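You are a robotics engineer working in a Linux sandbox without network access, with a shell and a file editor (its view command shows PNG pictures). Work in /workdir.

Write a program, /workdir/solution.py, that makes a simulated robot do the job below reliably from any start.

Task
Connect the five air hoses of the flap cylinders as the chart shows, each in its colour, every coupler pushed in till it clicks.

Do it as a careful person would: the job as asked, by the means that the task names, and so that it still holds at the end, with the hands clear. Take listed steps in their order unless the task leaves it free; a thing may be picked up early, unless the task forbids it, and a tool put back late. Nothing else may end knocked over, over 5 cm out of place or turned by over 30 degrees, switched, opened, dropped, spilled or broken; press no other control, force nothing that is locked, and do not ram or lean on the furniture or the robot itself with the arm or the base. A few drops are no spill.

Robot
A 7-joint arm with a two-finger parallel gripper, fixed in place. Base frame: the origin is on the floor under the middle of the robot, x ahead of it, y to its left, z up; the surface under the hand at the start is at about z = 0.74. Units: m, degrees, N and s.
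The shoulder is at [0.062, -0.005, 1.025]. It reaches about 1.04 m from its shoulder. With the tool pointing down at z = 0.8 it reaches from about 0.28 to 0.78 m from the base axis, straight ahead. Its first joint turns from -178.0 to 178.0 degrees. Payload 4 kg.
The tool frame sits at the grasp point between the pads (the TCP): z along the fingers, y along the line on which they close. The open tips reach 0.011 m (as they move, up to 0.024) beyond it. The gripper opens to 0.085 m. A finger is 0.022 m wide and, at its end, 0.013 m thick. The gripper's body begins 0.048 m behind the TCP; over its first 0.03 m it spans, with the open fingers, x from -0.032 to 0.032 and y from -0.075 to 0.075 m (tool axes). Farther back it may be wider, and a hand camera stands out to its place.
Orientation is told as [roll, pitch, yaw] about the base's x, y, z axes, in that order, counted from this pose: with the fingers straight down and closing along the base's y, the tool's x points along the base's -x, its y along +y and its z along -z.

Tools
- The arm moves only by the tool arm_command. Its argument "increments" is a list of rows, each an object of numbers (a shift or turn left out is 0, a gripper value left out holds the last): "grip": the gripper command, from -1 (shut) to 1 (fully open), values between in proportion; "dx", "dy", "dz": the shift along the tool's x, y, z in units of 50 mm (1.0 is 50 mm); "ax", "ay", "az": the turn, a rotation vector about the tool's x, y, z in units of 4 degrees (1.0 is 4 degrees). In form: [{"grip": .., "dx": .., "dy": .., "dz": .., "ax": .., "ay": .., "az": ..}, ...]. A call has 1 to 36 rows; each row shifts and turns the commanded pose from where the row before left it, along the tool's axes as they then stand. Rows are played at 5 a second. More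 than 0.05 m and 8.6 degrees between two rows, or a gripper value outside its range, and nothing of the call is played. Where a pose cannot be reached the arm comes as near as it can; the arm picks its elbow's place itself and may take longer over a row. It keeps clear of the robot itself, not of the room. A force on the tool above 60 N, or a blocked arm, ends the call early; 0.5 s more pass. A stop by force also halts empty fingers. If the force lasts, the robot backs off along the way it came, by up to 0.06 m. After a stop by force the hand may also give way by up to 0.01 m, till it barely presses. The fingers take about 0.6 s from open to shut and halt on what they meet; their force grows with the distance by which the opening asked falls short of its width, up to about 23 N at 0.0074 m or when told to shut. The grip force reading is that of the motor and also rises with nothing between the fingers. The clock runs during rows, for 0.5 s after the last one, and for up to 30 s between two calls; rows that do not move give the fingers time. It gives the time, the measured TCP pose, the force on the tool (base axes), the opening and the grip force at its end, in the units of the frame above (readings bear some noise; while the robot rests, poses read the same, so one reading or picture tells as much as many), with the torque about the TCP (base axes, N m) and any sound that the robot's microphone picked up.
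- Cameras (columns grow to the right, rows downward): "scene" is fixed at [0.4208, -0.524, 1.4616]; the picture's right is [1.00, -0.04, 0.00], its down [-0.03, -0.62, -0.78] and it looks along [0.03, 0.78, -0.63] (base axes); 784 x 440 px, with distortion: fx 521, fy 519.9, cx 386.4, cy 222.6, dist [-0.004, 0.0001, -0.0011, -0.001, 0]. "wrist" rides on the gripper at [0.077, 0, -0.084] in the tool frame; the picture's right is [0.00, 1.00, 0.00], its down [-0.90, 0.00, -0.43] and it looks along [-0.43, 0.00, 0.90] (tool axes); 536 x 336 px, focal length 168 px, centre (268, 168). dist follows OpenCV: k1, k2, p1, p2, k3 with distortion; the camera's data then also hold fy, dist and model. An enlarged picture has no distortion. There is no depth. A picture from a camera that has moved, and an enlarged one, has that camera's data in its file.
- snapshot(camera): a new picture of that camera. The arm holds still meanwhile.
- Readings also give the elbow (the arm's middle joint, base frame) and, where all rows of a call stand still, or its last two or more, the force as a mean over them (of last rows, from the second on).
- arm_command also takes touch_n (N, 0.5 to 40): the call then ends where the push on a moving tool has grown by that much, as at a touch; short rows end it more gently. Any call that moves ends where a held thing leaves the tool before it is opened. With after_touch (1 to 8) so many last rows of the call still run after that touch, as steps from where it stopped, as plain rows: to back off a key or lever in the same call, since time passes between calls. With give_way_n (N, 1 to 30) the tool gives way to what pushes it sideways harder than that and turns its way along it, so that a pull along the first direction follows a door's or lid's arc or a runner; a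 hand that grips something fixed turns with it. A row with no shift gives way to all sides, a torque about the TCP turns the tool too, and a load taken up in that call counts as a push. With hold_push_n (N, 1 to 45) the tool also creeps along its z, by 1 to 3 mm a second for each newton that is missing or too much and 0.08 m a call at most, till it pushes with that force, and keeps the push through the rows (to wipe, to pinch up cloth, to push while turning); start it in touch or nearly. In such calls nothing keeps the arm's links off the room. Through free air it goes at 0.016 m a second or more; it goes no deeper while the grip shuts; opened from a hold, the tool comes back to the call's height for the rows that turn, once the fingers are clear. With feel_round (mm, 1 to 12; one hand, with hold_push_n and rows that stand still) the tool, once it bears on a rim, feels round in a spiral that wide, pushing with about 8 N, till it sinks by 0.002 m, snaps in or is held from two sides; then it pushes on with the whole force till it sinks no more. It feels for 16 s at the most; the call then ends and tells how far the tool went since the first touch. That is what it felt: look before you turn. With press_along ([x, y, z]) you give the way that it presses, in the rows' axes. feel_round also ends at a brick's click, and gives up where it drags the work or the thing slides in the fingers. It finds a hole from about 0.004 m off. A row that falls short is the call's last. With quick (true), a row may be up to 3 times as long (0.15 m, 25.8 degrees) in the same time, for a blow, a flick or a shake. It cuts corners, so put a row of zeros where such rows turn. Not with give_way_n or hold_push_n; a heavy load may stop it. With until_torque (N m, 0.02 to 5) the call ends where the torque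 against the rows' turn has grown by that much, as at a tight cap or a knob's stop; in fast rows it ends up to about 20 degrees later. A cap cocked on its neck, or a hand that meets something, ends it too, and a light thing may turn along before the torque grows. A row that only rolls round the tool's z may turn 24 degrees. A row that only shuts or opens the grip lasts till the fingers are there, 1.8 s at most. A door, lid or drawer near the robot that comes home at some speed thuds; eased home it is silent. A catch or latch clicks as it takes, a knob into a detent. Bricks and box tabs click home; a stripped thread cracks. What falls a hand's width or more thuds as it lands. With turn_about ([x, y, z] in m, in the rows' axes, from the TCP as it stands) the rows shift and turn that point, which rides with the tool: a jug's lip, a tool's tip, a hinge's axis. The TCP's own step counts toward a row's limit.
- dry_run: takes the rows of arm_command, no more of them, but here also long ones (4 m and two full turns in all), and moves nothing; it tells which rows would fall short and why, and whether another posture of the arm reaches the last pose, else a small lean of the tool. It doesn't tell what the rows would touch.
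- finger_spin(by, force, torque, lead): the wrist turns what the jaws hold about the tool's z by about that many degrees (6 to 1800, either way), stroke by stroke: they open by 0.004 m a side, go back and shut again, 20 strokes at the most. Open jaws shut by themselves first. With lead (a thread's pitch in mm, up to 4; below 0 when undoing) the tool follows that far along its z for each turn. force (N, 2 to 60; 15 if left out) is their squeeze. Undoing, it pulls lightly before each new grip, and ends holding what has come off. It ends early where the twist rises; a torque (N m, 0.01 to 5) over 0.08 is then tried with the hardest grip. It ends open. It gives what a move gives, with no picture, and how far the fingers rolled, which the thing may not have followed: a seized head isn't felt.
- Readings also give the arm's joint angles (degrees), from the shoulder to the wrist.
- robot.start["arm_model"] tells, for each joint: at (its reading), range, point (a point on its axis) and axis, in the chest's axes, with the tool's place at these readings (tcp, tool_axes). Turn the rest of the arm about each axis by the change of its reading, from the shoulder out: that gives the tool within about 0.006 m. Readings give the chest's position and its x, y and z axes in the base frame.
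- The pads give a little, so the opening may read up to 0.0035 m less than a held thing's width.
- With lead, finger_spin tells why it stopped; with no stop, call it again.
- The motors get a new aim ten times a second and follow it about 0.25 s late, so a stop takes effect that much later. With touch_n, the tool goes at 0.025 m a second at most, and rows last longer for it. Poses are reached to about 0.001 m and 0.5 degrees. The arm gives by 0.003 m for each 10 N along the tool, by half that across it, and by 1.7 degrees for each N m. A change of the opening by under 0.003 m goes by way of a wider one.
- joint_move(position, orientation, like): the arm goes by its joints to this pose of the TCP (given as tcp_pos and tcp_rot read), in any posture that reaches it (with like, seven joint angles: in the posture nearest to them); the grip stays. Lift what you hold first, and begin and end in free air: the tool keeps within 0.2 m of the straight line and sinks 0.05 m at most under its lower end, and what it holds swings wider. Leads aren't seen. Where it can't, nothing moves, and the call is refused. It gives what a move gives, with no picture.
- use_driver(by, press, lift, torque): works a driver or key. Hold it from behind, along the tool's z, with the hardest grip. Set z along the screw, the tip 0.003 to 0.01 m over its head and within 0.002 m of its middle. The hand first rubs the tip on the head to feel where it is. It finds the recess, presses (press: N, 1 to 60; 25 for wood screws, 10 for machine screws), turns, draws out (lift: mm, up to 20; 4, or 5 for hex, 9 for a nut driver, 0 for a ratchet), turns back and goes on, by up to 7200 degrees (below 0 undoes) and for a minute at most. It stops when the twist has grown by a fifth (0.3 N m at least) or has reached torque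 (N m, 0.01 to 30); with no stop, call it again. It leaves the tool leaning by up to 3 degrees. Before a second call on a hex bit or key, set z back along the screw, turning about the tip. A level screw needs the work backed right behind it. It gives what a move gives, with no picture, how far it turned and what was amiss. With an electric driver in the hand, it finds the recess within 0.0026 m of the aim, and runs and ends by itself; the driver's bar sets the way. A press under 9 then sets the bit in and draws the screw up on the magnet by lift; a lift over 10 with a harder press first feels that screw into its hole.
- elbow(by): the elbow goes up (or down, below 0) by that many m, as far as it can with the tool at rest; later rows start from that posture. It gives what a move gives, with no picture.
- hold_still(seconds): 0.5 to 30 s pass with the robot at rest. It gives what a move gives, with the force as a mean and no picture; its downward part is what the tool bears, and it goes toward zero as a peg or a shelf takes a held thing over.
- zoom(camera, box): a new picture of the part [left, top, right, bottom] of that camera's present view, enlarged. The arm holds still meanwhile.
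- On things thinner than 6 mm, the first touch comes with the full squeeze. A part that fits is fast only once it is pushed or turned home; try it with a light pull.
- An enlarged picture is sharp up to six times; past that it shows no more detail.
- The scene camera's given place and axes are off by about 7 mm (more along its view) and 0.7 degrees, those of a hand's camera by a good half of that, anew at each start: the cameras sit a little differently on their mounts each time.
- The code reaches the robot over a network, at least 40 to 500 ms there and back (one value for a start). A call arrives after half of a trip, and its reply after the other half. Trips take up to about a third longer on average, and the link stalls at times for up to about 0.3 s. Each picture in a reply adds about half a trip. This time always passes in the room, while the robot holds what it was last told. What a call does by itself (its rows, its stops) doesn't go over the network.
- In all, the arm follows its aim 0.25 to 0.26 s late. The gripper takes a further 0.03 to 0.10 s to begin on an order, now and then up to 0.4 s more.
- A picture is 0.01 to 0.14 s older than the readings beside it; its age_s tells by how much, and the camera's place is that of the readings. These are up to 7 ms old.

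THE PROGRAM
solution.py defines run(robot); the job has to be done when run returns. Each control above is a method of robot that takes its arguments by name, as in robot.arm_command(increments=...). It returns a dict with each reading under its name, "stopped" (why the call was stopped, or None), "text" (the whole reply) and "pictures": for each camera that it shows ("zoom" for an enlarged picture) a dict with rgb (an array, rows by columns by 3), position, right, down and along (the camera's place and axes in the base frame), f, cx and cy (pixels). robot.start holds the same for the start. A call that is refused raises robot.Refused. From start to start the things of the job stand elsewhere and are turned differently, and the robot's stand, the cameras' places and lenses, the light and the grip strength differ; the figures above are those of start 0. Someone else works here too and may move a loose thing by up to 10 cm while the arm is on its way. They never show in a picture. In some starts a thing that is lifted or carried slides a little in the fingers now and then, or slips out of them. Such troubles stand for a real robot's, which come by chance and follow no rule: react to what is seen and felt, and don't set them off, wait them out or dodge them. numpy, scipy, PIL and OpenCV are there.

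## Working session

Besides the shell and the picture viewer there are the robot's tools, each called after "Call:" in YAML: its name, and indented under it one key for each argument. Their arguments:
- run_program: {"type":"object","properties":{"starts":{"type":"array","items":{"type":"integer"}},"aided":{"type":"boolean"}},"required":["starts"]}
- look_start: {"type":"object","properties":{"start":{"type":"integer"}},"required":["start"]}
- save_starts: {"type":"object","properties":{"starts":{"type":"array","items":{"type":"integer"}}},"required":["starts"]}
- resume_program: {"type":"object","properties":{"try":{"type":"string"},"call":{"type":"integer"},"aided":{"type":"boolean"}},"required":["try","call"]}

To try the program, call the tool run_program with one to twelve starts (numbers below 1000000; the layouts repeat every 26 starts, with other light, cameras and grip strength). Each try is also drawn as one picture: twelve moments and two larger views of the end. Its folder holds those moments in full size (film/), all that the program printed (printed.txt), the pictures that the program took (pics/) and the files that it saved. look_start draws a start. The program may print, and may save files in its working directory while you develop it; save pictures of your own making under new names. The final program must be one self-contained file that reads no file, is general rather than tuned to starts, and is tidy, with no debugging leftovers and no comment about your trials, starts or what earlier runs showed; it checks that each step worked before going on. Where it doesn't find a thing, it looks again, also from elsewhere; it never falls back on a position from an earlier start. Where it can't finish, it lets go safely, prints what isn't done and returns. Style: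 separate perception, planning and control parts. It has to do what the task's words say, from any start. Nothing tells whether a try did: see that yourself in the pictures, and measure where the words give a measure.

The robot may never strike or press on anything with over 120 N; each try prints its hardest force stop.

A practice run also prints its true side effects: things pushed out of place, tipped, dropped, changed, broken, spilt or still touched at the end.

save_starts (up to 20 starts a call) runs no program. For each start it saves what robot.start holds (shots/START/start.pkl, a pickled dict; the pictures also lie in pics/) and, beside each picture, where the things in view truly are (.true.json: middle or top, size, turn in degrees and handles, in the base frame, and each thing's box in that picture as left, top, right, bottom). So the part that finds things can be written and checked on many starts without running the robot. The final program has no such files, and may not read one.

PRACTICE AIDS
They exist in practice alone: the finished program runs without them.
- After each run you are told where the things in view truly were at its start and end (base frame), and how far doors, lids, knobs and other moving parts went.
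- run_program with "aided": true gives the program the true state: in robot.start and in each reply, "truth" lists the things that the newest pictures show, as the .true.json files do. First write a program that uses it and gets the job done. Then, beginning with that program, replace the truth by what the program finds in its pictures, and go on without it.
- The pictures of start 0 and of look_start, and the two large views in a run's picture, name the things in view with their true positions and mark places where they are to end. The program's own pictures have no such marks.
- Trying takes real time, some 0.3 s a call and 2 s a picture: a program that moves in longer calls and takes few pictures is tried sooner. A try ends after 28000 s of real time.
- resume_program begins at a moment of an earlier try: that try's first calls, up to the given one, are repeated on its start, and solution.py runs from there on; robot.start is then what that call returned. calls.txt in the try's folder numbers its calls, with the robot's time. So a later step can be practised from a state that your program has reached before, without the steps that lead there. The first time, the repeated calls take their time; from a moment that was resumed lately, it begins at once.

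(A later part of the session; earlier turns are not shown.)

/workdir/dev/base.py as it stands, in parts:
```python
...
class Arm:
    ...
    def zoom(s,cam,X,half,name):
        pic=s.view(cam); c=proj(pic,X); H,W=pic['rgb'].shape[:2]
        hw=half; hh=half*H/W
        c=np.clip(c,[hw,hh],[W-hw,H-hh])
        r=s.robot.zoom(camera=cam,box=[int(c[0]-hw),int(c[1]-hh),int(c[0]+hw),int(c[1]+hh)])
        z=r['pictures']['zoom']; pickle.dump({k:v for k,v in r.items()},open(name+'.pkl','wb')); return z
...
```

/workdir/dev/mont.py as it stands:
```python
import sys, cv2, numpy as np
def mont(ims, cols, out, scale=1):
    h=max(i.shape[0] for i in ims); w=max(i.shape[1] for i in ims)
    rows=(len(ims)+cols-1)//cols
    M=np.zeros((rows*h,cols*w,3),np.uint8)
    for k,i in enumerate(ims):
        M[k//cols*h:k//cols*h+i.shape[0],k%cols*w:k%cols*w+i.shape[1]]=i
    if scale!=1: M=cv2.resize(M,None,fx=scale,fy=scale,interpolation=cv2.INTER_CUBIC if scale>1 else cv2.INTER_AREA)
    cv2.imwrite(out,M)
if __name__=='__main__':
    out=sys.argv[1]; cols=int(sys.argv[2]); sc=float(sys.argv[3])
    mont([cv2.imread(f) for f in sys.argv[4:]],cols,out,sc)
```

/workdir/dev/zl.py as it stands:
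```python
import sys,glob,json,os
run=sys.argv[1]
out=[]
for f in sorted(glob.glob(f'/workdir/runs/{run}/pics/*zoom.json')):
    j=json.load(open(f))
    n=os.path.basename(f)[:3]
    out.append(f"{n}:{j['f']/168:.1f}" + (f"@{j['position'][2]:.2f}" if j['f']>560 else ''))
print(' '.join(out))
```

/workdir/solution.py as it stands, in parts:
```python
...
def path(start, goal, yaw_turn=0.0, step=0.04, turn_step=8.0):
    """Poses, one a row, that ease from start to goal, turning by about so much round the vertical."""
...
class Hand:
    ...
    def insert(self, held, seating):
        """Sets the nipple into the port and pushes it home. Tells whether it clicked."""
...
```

Call:
run_program:
  starts: [324,325,40123,51877,62904,73311,184467,295018,406792,517355,728640,939201]

```text
start 324: the program ran to its end; ended at 692 s after 316 calls; force stops 0; side effects: none; picture: runs/036_start324/film.png
truly, at the start (base frame, m): air hose middle [0.338, 0.212, 0.747]; hose coupler middle [0.158, 0.269, 0.747], turned 73.0 degrees; hose coupler middle [0.509, 0.13, 0.747], turned -118.0 degrees; air hose middle [0.259, 0.341, 0.747]; hose coupler middle [0.123, 0.473, 0.747], turned -135.0 degrees; hose coupler middle [0.407, 0.222, 0.747], turned 53.0 degrees; air hose middle [0.257, 0.236, 0.744]; hose coupler middle [0.149, 0.392, 0.747], turned 41.0 degrees; hose coupler middle [0.372, 0.086, 0.747], turned -139.0 degrees; air hose middle [0.589, 0.089, 0.744]; hose coupler middle [0.453, 0.221, 0.747], turned 59.0 degrees; hose coupler middle [0.719, -0.05, 0.747], turned -141.0 degrees; air hose middle [0.583, -0.089, 0.744]; hose coupler middle [0.435, 0.03, 0.747], turned 52.0 degrees; hose coupler middle [0.725, -0.215, 0.747], turned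 -131.0 degrees
truly, at the end (base frame, m): air hose middle [0.502, 0.34, 0.893]; hose coupler middle [0.484, 0.434, 0.801], turned 173.0 degrees; hose coupler middle [0.534, 0.251, 0.801], turned -120.0 degrees; air hose middle [0.456, 0.339, 0.899]; hose coupler middle [0.403, 0.382, 0.801], turned 16.0 degrees; hose coupler middle [0.503, 0.282, 0.801], turned -55.0 degrees; air hose middle [0.398, 0.39, 0.889]; hose coupler middle [0.318, 0.467, 0.801], turned -27.0 degrees; hose coupler middle [0.471, 0.313, 0.801], turned -169.0 degrees; air hose middle [0.634, 0.162, 0.902]; hose coupler middle [0.596, 0.189, 0.801], turned 39.0 degrees; hose coupler middle [0.665, 0.12, 0.801], turned -92.0 degrees; air hose middle [0.655, 0.128, 0.877]; hose coupler middle [0.565, 0.22, 0.801], turned 85.0 degrees; hose coupler middle [0.749, 0.036, 0.801], turned -98.0 degrees
found the rig from 31 sightings of its ports
the chart shows: red hose from IN to AIR; yellow hose from C to right ROD; yellow hose from left ROD to A; blue hose from D to right REAR; blue hose from left REAR to B
a red coupler clicked into IN
a red coupler clicked into AIR
a blue coupler clicked into B
a blue coupler clicked into left REAR
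a yellow coupler clicked into left ROD
a yellow coupler clicked into A
a blue coupler clicked into right REAR
a blue coupler clicked into D
a yellow coupler clicked into right ROD
a yellow coupler clicked into C
done: all five hoses are connected

start 325: the program ran to its end; ended at 792 s after 315 calls; force stops 0; side effects: none; picture: runs/036_start325/film.png
truly, at the start (base frame, m): air hose middle [0.223, 0.487, 0.744]; hose coupler middle [0.081, 0.613, 0.747], turned 48.0 degrees; hose coupler middle [0.358, 0.354, 0.747], turned -134.0 degrees; air hose middle [0.368, 0.497, 0.746]; hose coupler middle [0.205, 0.59, 0.747], turned -26.0 degrees; hose coupler middle [0.503, 0.367, 0.747], turned 42.0 degrees; air hose middle [0.275, 0.564, 0.744]; hose coupler middle [0.141, 0.687, 0.747], turned -135.0 degrees; hose coupler middle [0.339, 0.395, 0.75], turned 101.0 degrees; air hose middle [0.524, 0.281, 0.744]; hose coupler middle [0.386, 0.41, 0.747], turned -155.0 degrees; hose coupler middle [0.654, 0.143, 0.747], turned -141.0 degrees; air hose middle [0.628, 0.128, 0.744]; hose coupler middle [0.478, 0.243, 0.747], turned 52.0 degrees; hose coupler middle [0.773, 0.006, 0.747], turned -131.0 degrees
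truly, at the end (base frame, m): air hose middle [0.511, 0.558, 0.894]; hose coupler middle [0.484, 0.647, 0.801], turned 66.0 degrees; hose coupler middle [0.534, 0.463, 0.801], turned -93.0 degrees; air hose middle [0.458, 0.547, 0.899]; hose coupler middle [0.403, 0.594, 0.801], turned 3.0 degrees; hose coupler middle [0.503, 0.494, 0.801], turned -148.0 degrees; air hose middle [0.4, 0.604, 0.889]; hose coupler middle [0.319, 0.679, 0.801], turned 2.0 degrees; hose coupler middle [0.471, 0.525, 0.801], turned -146.0 degrees; air hose middle [0.638, 0.37, 0.901]; hose coupler middle [0.597, 0.401, 0.801], turned 15.0 degrees; hose coupler middle [0.665, 0.332, 0.801], turned -161.0 degrees; air hose middle [0.658, 0.338, 0.877]; hose coupler middle [0.566, 0.432, 0.801], turned 39.0 degrees; hose coupler middle [0.749, 0.248, 0.801], turned -158.0 degrees
found the rig from 29 sightings of its ports
the chart shows: red hose from IN to AIR; yellow hose from left ROD to A; yellow hose from C to right ROD; blue hose from left REAR to B; blue hose from D to right REAR
a red coupler clicked into IN
a red coupler clicked into AIR
a blue coupler clicked into left REAR
a blue coupler clicked into B
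a yellow coupler clicked into left ROD
a yellow coupler clicked into A
a blue coupler clicked into D
a blue coupler clicked into right REAR
a yellow coupler clicked into C
a yellow coupler clicked into right ROD
done: all five hoses are connected

start 40123: the program ran to its end; ended at 775 s after 343 calls; force stops 0; side effects: none; picture: runs/036_start40123/film.png
truly, at the start (base frame, m): air hose middle [0.232, 0.229, 0.744]; hose coupler middle [0.097, 0.362, 0.747], turned 49.0 degrees; hose coupler middle [0.36, 0.089, 0.747], turned -138.0 degrees; air hose middle [0.225, 0.302, 0.744]; hose coupler middle [0.098, 0.443, 0.747], turned 49.0 degrees; hose coupler middle [0.346, 0.156, 0.747], turned -143.0 degrees; air hose middle [0.266, 0.372, 0.744]; hose coupler middle [0.129, 0.503, 0.747], turned 47.0 degrees; hose coupler middle [0.397, 0.235, 0.747], turned -136.0 degrees; air hose middle [0.589, 0.017, 0.746]; hose coupler middle [0.456, 0.15, 0.747], turned 44.0 degrees; hose coupler middle [0.743, -0.092, 0.747], turned -27.0 degrees; air hose middle [0.658, -0.043, 0.744]; hose coupler middle [0.553, 0.114, 0.747], turned 40.0 degrees; hose coupler middle [0.756, -0.205, 0.747], turned -148.0 degrees
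truly, at the end (base frame, m): air hose middle [0.472, 0.381, 0.893]; hose coupler middle [0.449, 0.47, 0.801], turned 101.0 degrees; hose coupler middle [0.499, 0.286, 0.801], turned -84.0 degrees; air hose middle [0.417, 0.372, 0.899]; hose coupler middle [0.367, 0.417, 0.801], turned 61.0 degrees; hose coupler middle [0.467, 0.317, 0.801], turned -113.0 degrees; air hose middle [0.361, 0.43, 0.888]; hose coupler middle [0.283, 0.502, 0.801], turned 87.0 degrees; hose coupler middle [0.436, 0.349, 0.801], turned -107.0 degrees; air hose middle [0.599, 0.199, 0.901]; hose coupler middle [0.561, 0.224, 0.801], turned 50.0 degrees; hose coupler middle [0.63, 0.155, 0.801], turned -75.0 degrees; air hose middle [0.621, 0.165, 0.877]; hose coupler middle [0.53, 0.255, 0.801], turned 59.0 degrees; hose coupler middle [0.714, 0.071, 0.801], turned -90.0 degrees
found the rig from 32 sightings of its ports
the chart shows: red hose from IN to AIR; yellow hose from left ROD to A; yellow hose from C to right ROD; blue hose from left REAR to B; blue hose from D to right REAR
a red coupler clicked into IN
a red coupler clicked into AIR
a yellow coupler clicked into A
a yellow coupler clicked into left ROD
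a blue coupler clicked into B
a blue coupler clicked into left REAR
a blue coupler clicked into right REAR
a blue coupler clicked into D
laid a yellow hose out anew
a yellow coupler clicked into right ROD
a yellow coupler clicked into C
done: all five hoses are connected

start 51877: the program ran to its end; ended at 801 s after 308 calls; force stops 0; side effects: none; picture: runs/036_start51877/film.png
truly, at the start (base frame, m): air hose middle [0.275, 0.471, 0.744]; hose coupler middle [0.136, 0.599, 0.747], turned 51.0 degrees; hose coupler middle [0.407, 0.335, 0.747], turned -140.0 degrees; air hose middle [0.319, 0.528, 0.744]; hose coupler middle [0.196, 0.672, 0.747], turned 42.0 degrees; hose coupler middle [0.452, 0.394, 0.747], turned -131.0 degrees; air hose middle [0.351, 0.437, 0.744]; hose coupler middle [0.241, 0.591, 0.747], turned 32.0 degrees; hose coupler middle [0.467, 0.286, 0.747], turned -143.0 degrees; air hose middle [0.737, 0.098, 0.744]; hose coupler middle [0.622, 0.248, 0.747], turned 44.0 degrees; hose coupler middle [0.846, -0.058, 0.747], turned -148.0 degrees; air hose middle [0.596, 0.065, 0.744]; hose coupler middle [0.457, 0.194, 0.747], turned 48.0 degrees; hose coupler middle [0.729, -0.07, 0.747], turned -135.0 degrees
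truly, at the end (base frame, m): air hose middle [0.581, 0.489, 0.893]; hose coupler middle [0.605, 0.392, 0.801], turned 115.0 degrees; hose coupler middle [0.555, 0.576, 0.801], turned -52.0 degrees; air hose middle [0.524, 0.472, 0.899]; hose coupler middle [0.474, 0.523, 0.801], turned 18.0 degrees; hose coupler middle [0.573, 0.423, 0.801], turned 177.0 degrees; air hose middle [0.468, 0.536, 0.889]; hose coupler middle [0.389, 0.608, 0.801], turned 69.0 degrees; hose coupler middle [0.542, 0.455, 0.801], turned -104.0 degrees; air hose middle [0.707, 0.3, 0.902]; hose coupler middle [0.667, 0.33, 0.801], turned 12.0 degrees; hose coupler middle [0.735, 0.261, 0.801], turned -128.0 degrees; air hose middle [0.726, 0.27, 0.876]; hose coupler middle [0.636, 0.361, 0.801], turned 92.0 degrees; hose coupler middle [0.82, 0.177, 0.801], turned -106.0 degrees
found the rig from 30 sightings of its ports
the chart shows: red hose from IN to AIR; yellow hose from C to right ROD; yellow hose from left ROD to A; blue hose from D to right REAR; blue hose from left REAR to B
a red coupler clicked into IN
a red coupler clicked into AIR
a yellow coupler clicked into A
a yellow coupler clicked into left ROD
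a blue coupler clicked into left REAR
a blue coupler clicked into B
a blue coupler clicked into D
a blue coupler clicked into right REAR
a yellow coupler clicked into right ROD
a yellow coupler clicked into C
done: all five hoses are connected

start 62904: the program ran to its end; ended at 754 s after 317 calls; force stops 0; side effects: none; picture: runs/036_start62904/film.png
truly, at the start (base frame, m): air hose middle [0.269, 0.353, 0.744]; hose coupler middle [0.134, 0.486, 0.747], turned 49.0 degrees; hose coupler middle [0.396, 0.213, 0.747], turned -138.0 degrees; air hose middle [0.238, 0.446, 0.744]; hose coupler middle [0.097, 0.572, 0.747], turned 54.0 degrees; hose coupler middle [0.373, 0.312, 0.747], turned -137.0 degrees; air hose middle [0.291, 0.476, 0.744]; hose coupler middle [0.159, 0.612, 0.747], turned 45.0 degrees; hose coupler middle [0.417, 0.334, 0.747], turned -138.0 degrees; air hose middle [0.617, 0.14, 0.744]; hose coupler middle [0.487, 0.278, 0.747], turned 50.0 degrees; hose coupler middle [0.74, -0.005, 0.747], turned -142.0 degrees; air hose middle [0.563, 0.107, 0.744]; hose coupler middle [0.428, 0.24, 0.747], turned 46.0 degrees; hose coupler middle [0.692, -0.032, 0.747], turned -137.0 degrees
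truly, at the end (base frame, m): air hose middle [0.508, 0.487, 0.893]; hose coupler middle [0.484, 0.576, 0.801], turned 97.0 degrees; hose coupler middle [0.534, 0.393, 0.801], turned -87.0 degrees; air hose middle [0.454, 0.472, 0.899]; hose coupler middle [0.404, 0.523, 0.801], turned 15.0 degrees; hose coupler middle [0.503, 0.423, 0.801], turned 167.0 degrees; air hose middle [0.401, 0.535, 0.889]; hose coupler middle [0.318, 0.608, 0.801], turned 4.0 degrees; hose coupler middle [0.471, 0.454, 0.801], turned -155.0 degrees; air hose middle [0.637, 0.301, 0.902]; hose coupler middle [0.597, 0.33, 0.801], turned 19.0 degrees; hose coupler middle [0.665, 0.261, 0.801], turned -155.0 degrees; air hose middle [0.657, 0.27, 0.876]; hose coupler middle [0.565, 0.361, 0.801], turned 70.0 degrees; hose coupler middle [0.749, 0.177, 0.801], turned -95.0 degrees
found the rig from 29 sightings of its ports
the chart shows: red hose from IN to AIR; yellow hose from left ROD to A; yellow hose from C to right ROD; blue hose from left REAR to B; blue hose from D to right REAR
a red coupler clicked into IN
a red coupler clicked into AIR
a yellow coupler clicked into left ROD
a yellow coupler clicked into A
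a blue coupler clicked into left REAR
a blue coupler clicked into B
a blue coupler clicked into D
a blue coupler clicked into right REAR
a yellow coupler clicked into right ROD
a yellow coupler clicked into C
done: all five hoses are connected

start 73311: the program ran to its end; ended at 843 s after 322 calls; force stops 0; side effects: none; picture: runs/036_start73311/film.png
truly, at the start (base frame, m): air hose middle [0.243, 0.225, 0.744]; hose coupler middle [0.101, 0.349, 0.747], turned 53.0 degrees; hose coupler middle [0.379, 0.092, 0.747], turned -135.0 degrees; air hose middle [0.419, 0.264, 0.744]; hose coupler middle [0.283, 0.396, 0.747], turned 89.0 degrees; hose coupler middle [0.549, 0.126, 0.747], turned -152.0 degrees; air hose middle [0.302, 0.336, 0.744]; hose coupler middle [0.19, 0.489, 0.747], turned 42.0 degrees; hose coupler middle [0.408, 0.179, 0.747], turned -152.0 degrees; air hose middle [0.638, 0.02, 0.744]; hose coupler middle [0.489, 0.137, 0.747], turned 141.0 degrees; hose coupler middle [0.786, -0.1, 0.747], turned -134.0 degrees; air hose middle [0.62, -0.035, 0.744]; hose coupler middle [0.466, 0.075, 0.747], turned 51.0 degrees; hose coupler middle [0.784, -0.131, 0.747], turned -114.0 degrees
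truly, at the end (base frame, m): air hose middle [0.543, 0.31, 0.893]; hose coupler middle [0.519, 0.399, 0.801], turned 96.0 degrees; hose coupler middle [0.569, 0.215, 0.801], turned -88.0 degrees; air hose middle [0.488, 0.295, 0.899]; hose coupler middle [0.438, 0.346, 0.801], turned 37.0 degrees; hose coupler middle [0.538, 0.246, 0.801], turned -176.0 degrees; air hose middle [0.431, 0.359, 0.888]; hose coupler middle [0.353, 0.431, 0.801], turned 107.0 degrees; hose coupler middle [0.507, 0.278, 0.801], turned -115.0 degrees; air hose middle [0.672, 0.123, 0.902]; hose coupler middle [0.632, 0.154, 0.801], turned 15.0 degrees; hose coupler middle [0.7, 0.084, 0.801], turned -119.0 degrees; air hose middle [0.691, 0.093, 0.877]; hose coupler middle [0.6, 0.184, 0.801], turned 89.0 degrees; hose coupler middle [0.784, 0.0, 0.801], turned -108.0 degrees
found the rig from 29 sightings of its ports
the chart shows: red hose from IN to AIR; yellow hose from C to right ROD; yellow hose from left ROD to A; blue hose from D to right REAR; blue hose from left REAR to B
a red coupler clicked into IN
a red coupler clicked into AIR
a yellow coupler clicked into A
a yellow coupler clicked into left ROD
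laid a blue hose out anew
a blue coupler clicked into left REAR
a blue coupler clicked into B
a blue coupler clicked into D
a blue coupler clicked into right REAR
a yellow coupler clicked into right ROD
a yellow coupler clicked into C
done: all five hoses are connected

start 184467: the program ran to its end; ended at 849 s after 338 calls; force stops 0; side effects: none; picture: runs/036_start184467/film.png
truly, at the start (base frame, m): air hose middle [0.297, 0.547, 0.772]; hose coupler middle [0.13, 0.629, 0.747], turned -121.0 degrees; hose coupler middle [0.474, 0.502, 0.771], turned 93.0 degrees; air hose middle [0.323, 0.315, 0.744]; hose coupler middle [0.205, 0.463, 0.747], turned 34.0 degrees; hose coupler middle [0.449, 0.173, 0.747], turned -135.0 degrees; air hose middle [0.39, 0.385, 0.744]; hose coupler middle [0.26, 0.523, 0.747], turned 52.0 degrees; hose coupler middle [0.515, 0.242, 0.747], turned -144.0 degrees; air hose middle [0.623, 0.091, 0.744]; hose coupler middle [0.484, 0.221, 0.747], turned 53.0 degrees; hose coupler middle [0.755, -0.044, 0.747], turned -138.0 degrees; air hose middle [0.785, 0.019, 0.744]; hose coupler middle [0.653, 0.155, 0.747], turned 45.0 degrees; hose coupler middle [0.911, -0.123, 0.747], turned -138.0 degrees
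truly, at the end (base frame, m): air hose middle [0.579, 0.41, 0.893]; hose coupler middle [0.555, 0.505, 0.801], turned -83.0 degrees; hose coupler middle [0.605, 0.322, 0.801], turned 80.0 degrees; air hose middle [0.521, 0.405, 0.899]; hose coupler middle [0.473, 0.452, 0.801], turned 106.0 degrees; hose coupler middle [0.574, 0.353, 0.801], turned -122.0 degrees; air hose middle [0.469, 0.461, 0.889]; hose coupler middle [0.389, 0.537, 0.801], turned 5.0 degrees; hose coupler middle [0.542, 0.384, 0.801], turned -172.0 degrees; air hose middle [0.698, 0.228, 0.901]; hose coupler middle [0.666, 0.259, 0.801], turned 77.0 degrees; hose coupler middle [0.735, 0.191, 0.801], turned -107.0 degrees; air hose middle [0.732, 0.205, 0.876]; hose coupler middle [0.636, 0.291, 0.801], turned 66.0 degrees; hose coupler middle [0.82, 0.107, 0.801], turned -118.0 degrees
found the rig from 30 sightings of its ports
the chart shows: red hose from IN to AIR; yellow hose from left ROD to A; yellow hose from C to right ROD; blue hose from left REAR to B; blue hose from D to right REAR
laid a red hose out anew
a red coupler clicked into IN
a red coupler clicked into AIR
a yellow coupler clicked into left ROD
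a yellow coupler clicked into A
a blue coupler clicked into B
a blue coupler clicked into left REAR
a yellow coupler clicked into right ROD
a yellow coupler clicked into C
a blue coupler clicked into right REAR
a blue coupler clicked into D
done: all five hoses are connected

start 295018: the program ran to its end; ended at 829 s after 353 calls; force stops 0; side effects: none; picture: runs/036_start295018/film.png
truly, at the start (base frame, m): air hose middle [0.266, 0.364, 0.744]; hose coupler middle [0.144, 0.509, 0.747], turned 44.0 degrees; hose coupler middle [0.381, 0.213, 0.747], turned -143.0 degrees; air hose middle [0.301, 0.428, 0.744]; hose coupler middle [0.168, 0.563, 0.747], turned 39.0 degrees; hose coupler middle [0.427, 0.287, 0.747], turned -141.0 degrees; air hose middle [0.384, 0.411, 0.744]; hose coupler middle [0.237, 0.53, 0.747], turned 52.0 degrees; hose coupler middle [0.525, 0.285, 0.747], turned -132.0 degrees; air hose middle [0.674, 0.057, 0.744]; hose coupler middle [0.546, 0.197, 0.747], turned 37.0 degrees; hose coupler middle [0.795, -0.089, 0.747], turned -143.0 degrees; air hose middle [0.603, 0.1, 0.744]; hose coupler middle [0.481, 0.245, 0.747], turned 41.0 degrees; hose coupler middle [0.719, -0.05, 0.747], turned -143.0 degrees
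truly, at the end (base frame, m): air hose middle [0.544, 0.452, 0.893]; hose coupler middle [0.52, 0.541, 0.801], turned 97.0 degrees; hose coupler middle [0.569, 0.357, 0.801], turned -88.0 degrees; air hose middle [0.493, 0.44, 0.899]; hose coupler middle [0.438, 0.488, 0.801], turned -14.0 degrees; hose coupler middle [0.538, 0.388, 0.801], turned -165.0 degrees; air hose middle [0.435, 0.498, 0.889]; hose coupler middle [0.354, 0.573, 0.801], turned 7.0 degrees; hose coupler middle [0.507, 0.419, 0.801], turned -147.0 degrees; air hose middle [0.665, 0.263, 0.901]; hose coupler middle [0.631, 0.295, 0.801], turned 91.0 degrees; hose coupler middle [0.7, 0.226, 0.801], turned -104.0 degrees; air hose middle [0.697, 0.24, 0.877]; hose coupler middle [0.6, 0.326, 0.801], turned 52.0 degrees; hose coupler middle [0.785, 0.142, 0.801], turned -108.0 degrees
found the rig from 30 sightings of its ports
the chart shows: red hose from IN to AIR; yellow hose from C to right ROD; yellow hose from left ROD to A; blue hose from D to right REAR; blue hose from left REAR to B
a red coupler clicked into IN
a red coupler clicked into AIR
a blue coupler clicked into left REAR
a blue coupler clicked into B
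a yellow coupler clicked into left ROD
a yellow coupler clicked into A
a yellow coupler clicked into right ROD
a yellow coupler clicked into C
the coupler didn't go into D
a blue coupler clicked into right REAR
a blue coupler clicked into D
done: all five hoses are connected

start 406792: the program ran to its end; ended at 740 s after 301 calls; force stops 0; side effects: none; picture: runs/036_start406792/film.png
truly, at the start (base frame, m): air hose middle [0.266, 0.364, 0.744]; hose coupler middle [0.144, 0.509, 0.747], turned 44.0 degrees; hose coupler middle [0.381, 0.213, 0.747], turned -143.0 degrees; air hose middle [0.301, 0.428, 0.744]; hose coupler middle [0.168, 0.563, 0.747], turned 39.0 degrees; hose coupler middle [0.427, 0.287, 0.747], turned -141.0 degrees; air hose middle [0.384, 0.411, 0.744]; hose coupler middle [0.237, 0.53, 0.747], turned 52.0 degrees; hose coupler middle [0.525, 0.285, 0.747], turned -132.0 degrees; air hose middle [0.674, 0.057, 0.744]; hose coupler middle [0.546, 0.197, 0.747], turned 37.0 degrees; hose coupler middle [0.795, -0.089, 0.747], turned -143.0 degrees; air hose middle [0.603, 0.1, 0.744]; hose coupler middle [0.481, 0.245, 0.747], turned 41.0 degrees; hose coupler middle [0.719, -0.05, 0.747], turned -143.0 degrees
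truly, at the end (base frame, m): air hose middle [0.543, 0.452, 0.893]; hose coupler middle [0.519, 0.541, 0.801], turned 95.0 degrees; hose coupler middle [0.569, 0.357, 0.801], turned -87.0 degrees; air hose middle [0.493, 0.439, 0.899]; hose coupler middle [0.438, 0.488, 0.801], turned -20.0 degrees; hose coupler middle [0.538, 0.388, 0.801], turned -172.0 degrees; air hose middle [0.434, 0.498, 0.889]; hose coupler middle [0.354, 0.573, 0.801], turned 8.0 degrees; hose coupler middle [0.507, 0.419, 0.801], turned -150.0 degrees; air hose middle [0.665, 0.265, 0.902]; hose coupler middle [0.632, 0.295, 0.801], turned 56.0 degrees; hose coupler middle [0.7, 0.226, 0.801], turned -107.0 degrees; air hose middle [0.697, 0.24, 0.876]; hose coupler middle [0.601, 0.326, 0.801], turned 69.0 degrees; hose coupler middle [0.785, 0.142, 0.801], turned -107.0 degrees
found the rig from 30 sightings of its ports
the chart shows: red hose from IN to AIR; yellow hose from C to right ROD; yellow hose from left ROD to A; blue hose from D to right REAR; blue hose from left REAR to B
a red coupler clicked into IN
a red coupler clicked into AIR
a blue coupler clicked into left REAR
a blue coupler clicked into B
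a yellow coupler clicked into left ROD
a yellow coupler clicked into A
a yellow coupler clicked into right ROD
a yellow coupler clicked into C
a blue coupler clicked into right REAR
a blue coupler clicked into D
done: all five hoses are connected

start 517355: the program ran to its end; ended at 776 s after 319 calls; force stops 0; side effects: none; picture: runs/036_start517355/film.png
truly, at the start (base frame, m): air hose middle [0.275, 0.471, 0.744]; hose coupler middle [0.136, 0.599, 0.747], turned 51.0 degrees; hose coupler middle [0.407, 0.335, 0.747], turned -140.0 degrees; air hose middle [0.319, 0.528, 0.744]; hose coupler middle [0.196, 0.672, 0.747], turned 42.0 degrees; hose coupler middle [0.452, 0.394, 0.747], turned -131.0 degrees; air hose middle [0.351, 0.437, 0.744]; hose coupler middle [0.241, 0.591, 0.747], turned 32.0 degrees; hose coupler middle [0.467, 0.286, 0.747], turned -143.0 degrees; air hose middle [0.737, 0.098, 0.744]; hose coupler middle [0.622, 0.248, 0.747], turned 44.0 degrees; hose coupler middle [0.846, -0.058, 0.747], turned -148.0 degrees; air hose middle [0.596, 0.065, 0.744]; hose coupler middle [0.457, 0.194, 0.747], turned 48.0 degrees; hose coupler middle [0.729, -0.07, 0.747], turned -135.0 degrees
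truly, at the end (base frame, m): air hose middle [0.578, 0.485, 0.893]; hose coupler middle [0.605, 0.392, 0.801], turned 115.0 degrees; hose coupler middle [0.555, 0.576, 0.801], turned -104.0 degrees; air hose middle [0.524, 0.472, 0.899]; hose coupler middle [0.474, 0.523, 0.801], turned 15.0 degrees; hose coupler middle [0.573, 0.423, 0.801], turned -175.0 degrees; air hose middle [0.468, 0.537, 0.889]; hose coupler middle [0.389, 0.608, 0.801], turned 77.0 degrees; hose coupler middle [0.542, 0.455, 0.801], turned -108.0 degrees; air hose middle [0.707, 0.3, 0.902]; hose coupler middle [0.667, 0.33, 0.801], turned 17.0 degrees; hose coupler middle [0.735, 0.261, 0.801], turned -135.0 degrees; air hose middle [0.729, 0.268, 0.877]; hose coupler middle [0.636, 0.361, 0.801], turned 32.0 degrees; hose coupler middle [0.82, 0.177, 0.801], turned -180.0 degrees
found the rig from 29 sightings of its ports
the chart shows: red hose from IN to AIR; yellow hose from C to right ROD; yellow hose from left ROD to A; blue hose from D to right REAR; blue hose from left REAR to B
a red coupler clicked into IN
a red coupler clicked into AIR
a yellow coupler clicked into A
a yellow coupler clicked into left ROD
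a blue coupler clicked into left REAR
a blue coupler clicked into B
a blue coupler clicked into D
a blue coupler clicked into right REAR
a yellow coupler clicked into C
a yellow coupler clicked into right ROD
done: all five hoses are connected

start 728640: the program ran to its end; ended at 935 s after 369 calls; force stops 0; side effects: none; picture: runs/036_start728640/film.png
truly, at the start (base frame, m): air hose middle [0.337, 0.196, 0.744]; hose coupler middle [0.193, 0.319, 0.747], turned 53.0 degrees; hose coupler middle [0.474, 0.065, 0.747], turned -134.0 degrees; air hose middle [0.327, 0.406, 0.744]; hose coupler middle [0.186, 0.533, 0.747], turned 54.0 degrees; hose coupler middle [0.462, 0.273, 0.747], turned -137.0 degrees; air hose middle [0.34, 0.269, 0.744]; hose coupler middle [0.2, 0.396, 0.747], turned 48.0 degrees; hose coupler middle [0.474, 0.134, 0.747], turned -135.0 degrees; air hose middle [0.706, -0.019, 0.744]; hose coupler middle [0.572, 0.114, 0.747], turned -121.0 degrees; hose coupler middle [0.82, -0.17, 0.747], turned -151.0 degrees; air hose middle [0.731, -0.072, 0.746]; hose coupler middle [0.563, 0.016, 0.747], turned 59.0 degrees; hose coupler middle [0.901, -0.156, 0.747], turned -109.0 degrees
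truly, at the end (base frame, m): air hose middle [0.58, 0.345, 0.893]; hose coupler middle [0.555, 0.435, 0.801], turned 93.0 degrees; hose coupler middle [0.605, 0.251, 0.801], turned -76.0 degrees; air hose middle [0.524, 0.337, 0.899]; hose coupler middle [0.474, 0.382, 0.801], turned 70.0 degrees; hose coupler middle [0.574, 0.282, 0.801], turned -123.0 degrees; air hose middle [0.47, 0.392, 0.889]; hose coupler middle [0.389, 0.467, 0.801], turned -5.0 degrees; hose coupler middle [0.542, 0.313, 0.801], turned -159.0 degrees; air hose middle [0.704, 0.165, 0.901]; hose coupler middle [0.666, 0.189, 0.801], turned 42.0 degrees; hose coupler middle [0.735, 0.12, 0.801], turned -94.0 degrees; air hose middle [0.727, 0.129, 0.877]; hose coupler middle [0.636, 0.22, 0.801], turned 64.0 degrees; hose coupler middle [0.82, 0.036, 0.801], turned -112.0 degrees
found the rig from 32 sightings of its ports
the chart shows: red hose from IN to AIR; yellow hose from left ROD to A; yellow hose from C to right ROD; blue hose from left REAR to B; blue hose from D to right REAR
a red coupler clicked into IN
a red coupler clicked into AIR
a yellow coupler clicked into left ROD
a yellow coupler clicked into A
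a blue coupler clicked into B
a blue coupler clicked into left REAR
a blue coupler clicked into right REAR
a blue coupler clicked into D
laid a yellow hose out anew
laid a yellow hose out anew
laid a yellow hose out anew
a yellow coupler clicked into right ROD
a yellow coupler clicked into C
done: all five hoses are connected

start 939201: the program ran to its end; ended at 766 s after 304 calls; force stops 0; side effects: none; picture: runs/036_start939201/film.png
truly, at the start (base frame, m): air hose middle [0.289, 0.312, 0.744]; hose coupler middle [0.153, 0.445, 0.747], turned 50.0 degrees; hose coupler middle [0.417, 0.173, 0.747], turned -138.0 degrees; air hose middle [0.358, 0.377, 0.744]; hose coupler middle [0.222, 0.509, 0.747], turned 52.0 degrees; hose coupler middle [0.488, 0.239, 0.747], turned -139.0 degrees; air hose middle [0.366, 0.43, 0.744]; hose coupler middle [0.225, 0.557, 0.747], turned 48.0 degrees; hose coupler middle [0.501, 0.297, 0.747], turned -135.0 degrees; air hose middle [0.72, 0.07, 0.744]; hose coupler middle [0.568, 0.183, 0.747], turned 60.0 degrees; hose coupler middle [0.867, -0.05, 0.747], turned -132.0 degrees; air hose middle [0.686, 0.007, 0.744]; hose coupler middle [0.551, 0.14, 0.747], turned 46.0 degrees; hose coupler middle [0.814, -0.133, 0.747], turned -137.0 degrees
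truly, at the end (base frame, m): air hose middle [0.578, 0.416, 0.893]; hose coupler middle [0.555, 0.505, 0.801], turned 102.0 degrees; hose coupler middle [0.605, 0.322, 0.801], turned -88.0 degrees; air hose middle [0.522, 0.406, 0.899]; hose coupler middle [0.474, 0.452, 0.801], turned 75.0 degrees; hose coupler middle [0.573, 0.353, 0.801], turned -125.0 degrees; air hose middle [0.466, 0.464, 0.889]; hose coupler middle [0.389, 0.537, 0.801], turned 87.0 degrees; hose coupler middle [0.542, 0.384, 0.801], turned -115.0 degrees; air hose middle [0.707, 0.229, 0.901]; hose coupler middle [0.667, 0.26, 0.801], turned 11.0 degrees; hose coupler middle [0.735, 0.19, 0.801], turned -142.0 degrees; air hose middle [0.726, 0.199, 0.876]; hose coupler middle [0.636, 0.291, 0.801], turned 100.0 degrees; hose coupler middle [0.82, 0.106, 0.801], turned -117.0 degrees
found the rig from 29 sightings of its ports
the chart shows: red hose from IN to AIR; yellow hose from left ROD to A; yellow hose from C to right ROD; blue hose from left REAR to B; blue hose from D to right REAR
a red coupler clicked into IN
a red coupler clicked into AIR
a yellow coupler clicked into A
a yellow coupler clicked into left ROD
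a blue coupler clicked into B
a blue coupler clicked into left REAR
a blue coupler clicked into D
a blue coupler clicked into right REAR
a yellow coupler clicked into right ROD
a yellow coupler clicked into C
done: all five hoses are connected
```

```bash
cd /workdir && python3 dev/zl.py 036_start295018 | tr ' ' '\n' | tail -42 | tr '\n' ' '; echo; python3 - <<'E'
import glob,sys,cv2
sys.path.insert(0,'dev')
from mont import mont
ims=[]
for r in sorted(glob.glob('runs/036_*')):
    fs=sorted(glob.glob(r+'/pics/*zoom.png'))
    for f in (fs[-5],fs[-2]):
        im=cv2.imread(f); cv2.putText(im,r.split('start')[1],(8,325),0,0.8,(0,0,0),2); ims.append(im)
mont(ims,4,'dev/b.png',0.62)
E
md5sum solution.py dev/final_candidate_3.py runs/036_start324/solution.py; grep -n -i 'open(\|truth\|pickle\|imwrite\|debug\|trial\|TODO\|log(\|sleep\|start [0-9]' solution.py; python3 -m pyflakes solution.py 2>&1 | head; awk 'length>120' solution.py | wc -l
```

```text
222:1.7 224:1.7 230:3.5@0.97 232:4.0@0.92 237:4.6@0.99 240:4.6@0.85 250:1.7 252:1.7 255:1.7 260:3.5@0.94 262:4.0@0.85 267:4.6@0.92 271:4.6@0.86 279:1.7 281:1.7 284:1.7 289:3.5@0.97 291:4.0@0.92 296:4.6@0.99 300:4.6@0.83 309:4.6@0.80 325:4.6@0.83 331:1.7 334:1.7 336:1.7 341:3.5@0.97 343:4.0@0.92 348:4.6@0.99 351:4.6@0.85 359:1.7 361:1.7 363:1.7 369:3.5@0.92 371:4.0@0.84 377:4.6@0.90 380:4.6@0.85 387:2.4 390:2.4 392:2.4 394:2.4 396:2.4 398:2.4 
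e16f4456c8f13806c87af3c7680bd3b6  solution.py
e16f4456c8f13806c87af3c7680bd3b6  dev/final_candidate_3.py
e16f4456c8f13806c87af3c7680bd3b6  runs/036_start324/solution.py
507:        trial = Rig(rig.origin, yaw)
508:        votes = sum(ndimage.maximum_filter((ring_scores(view, trial.port(name), 0.07, cell) - 0.6).clip(0), 11)
509:                    for view in views for name in PORTS if view.shows(view.project(trial.port(name)), -60))
536:            trial = unpack(x)
537:            errors = [(view.project(trial.port(name)) - pixel) / 0.25 for view, name, pixel in sightings]
python3.13: No module named pyflakes
0
```

View /workdir/dev/b.png

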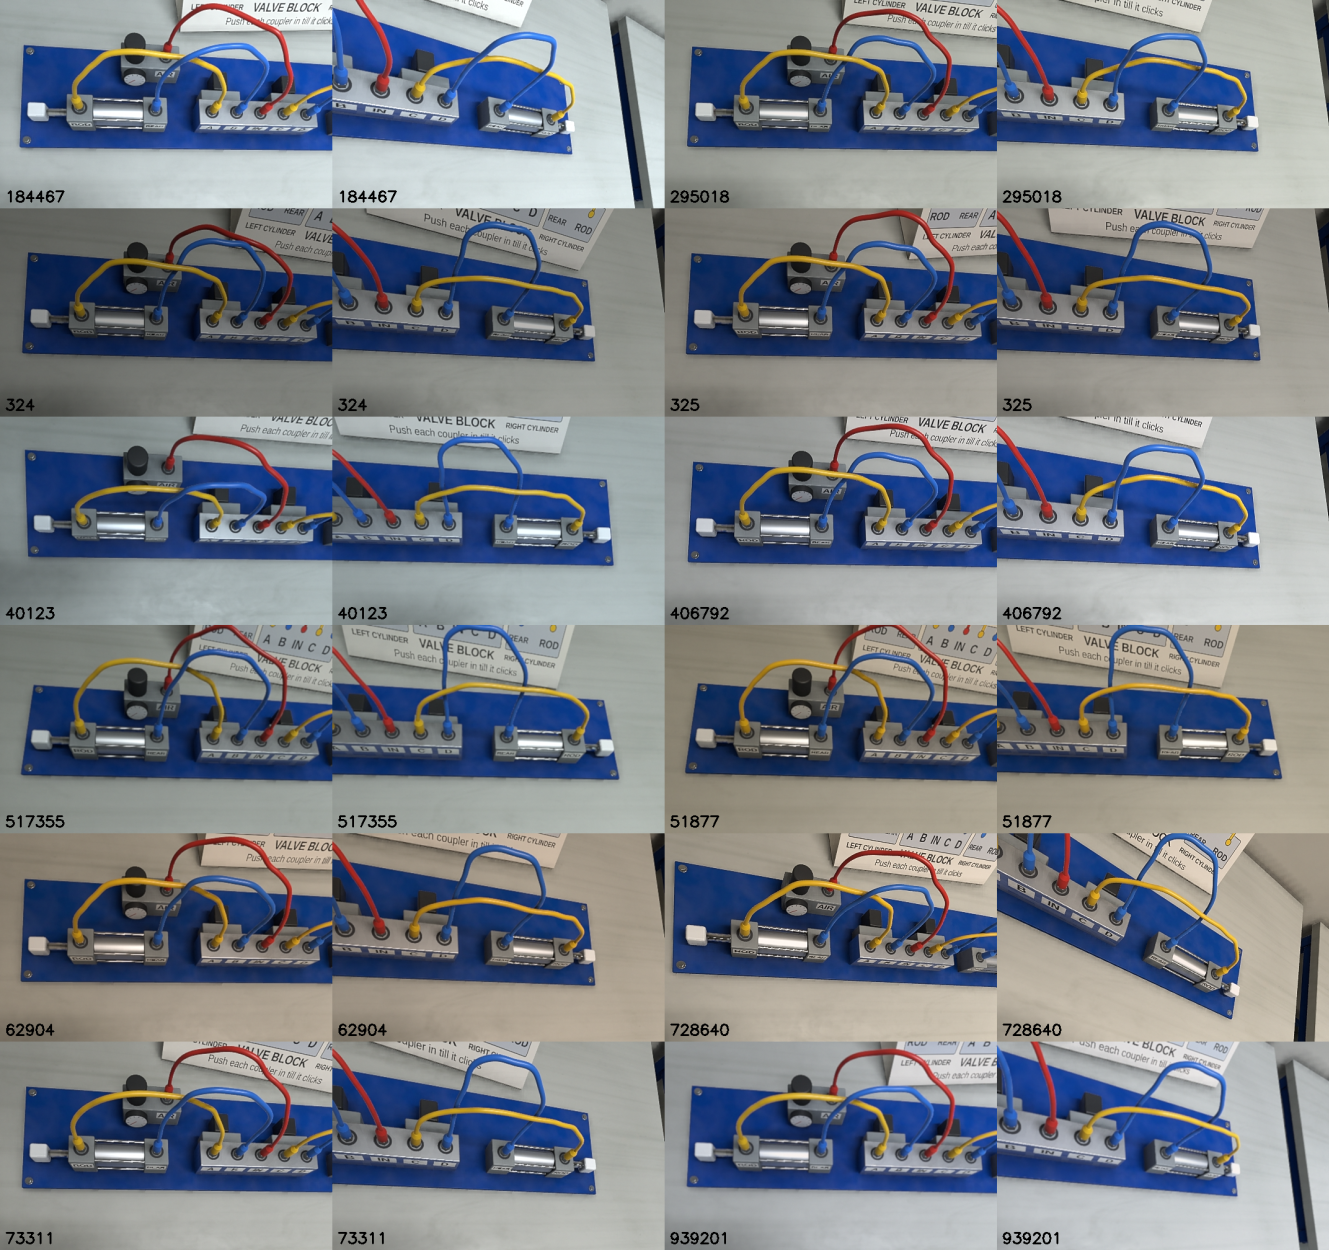

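```bash
cd /workdir && P=runs/036_start295018/pics; python3 dev/mont.py dev/a.png 4 0.7 $P/300_zoom.png $P/309_zoom.png $P/325_zoom.png $P/331_zoom.png
```

```text
(no output)
```

View /workdir/dev/a.png

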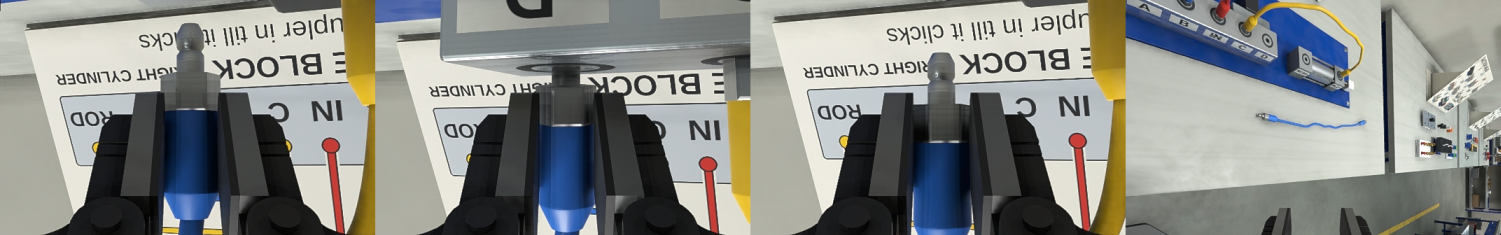

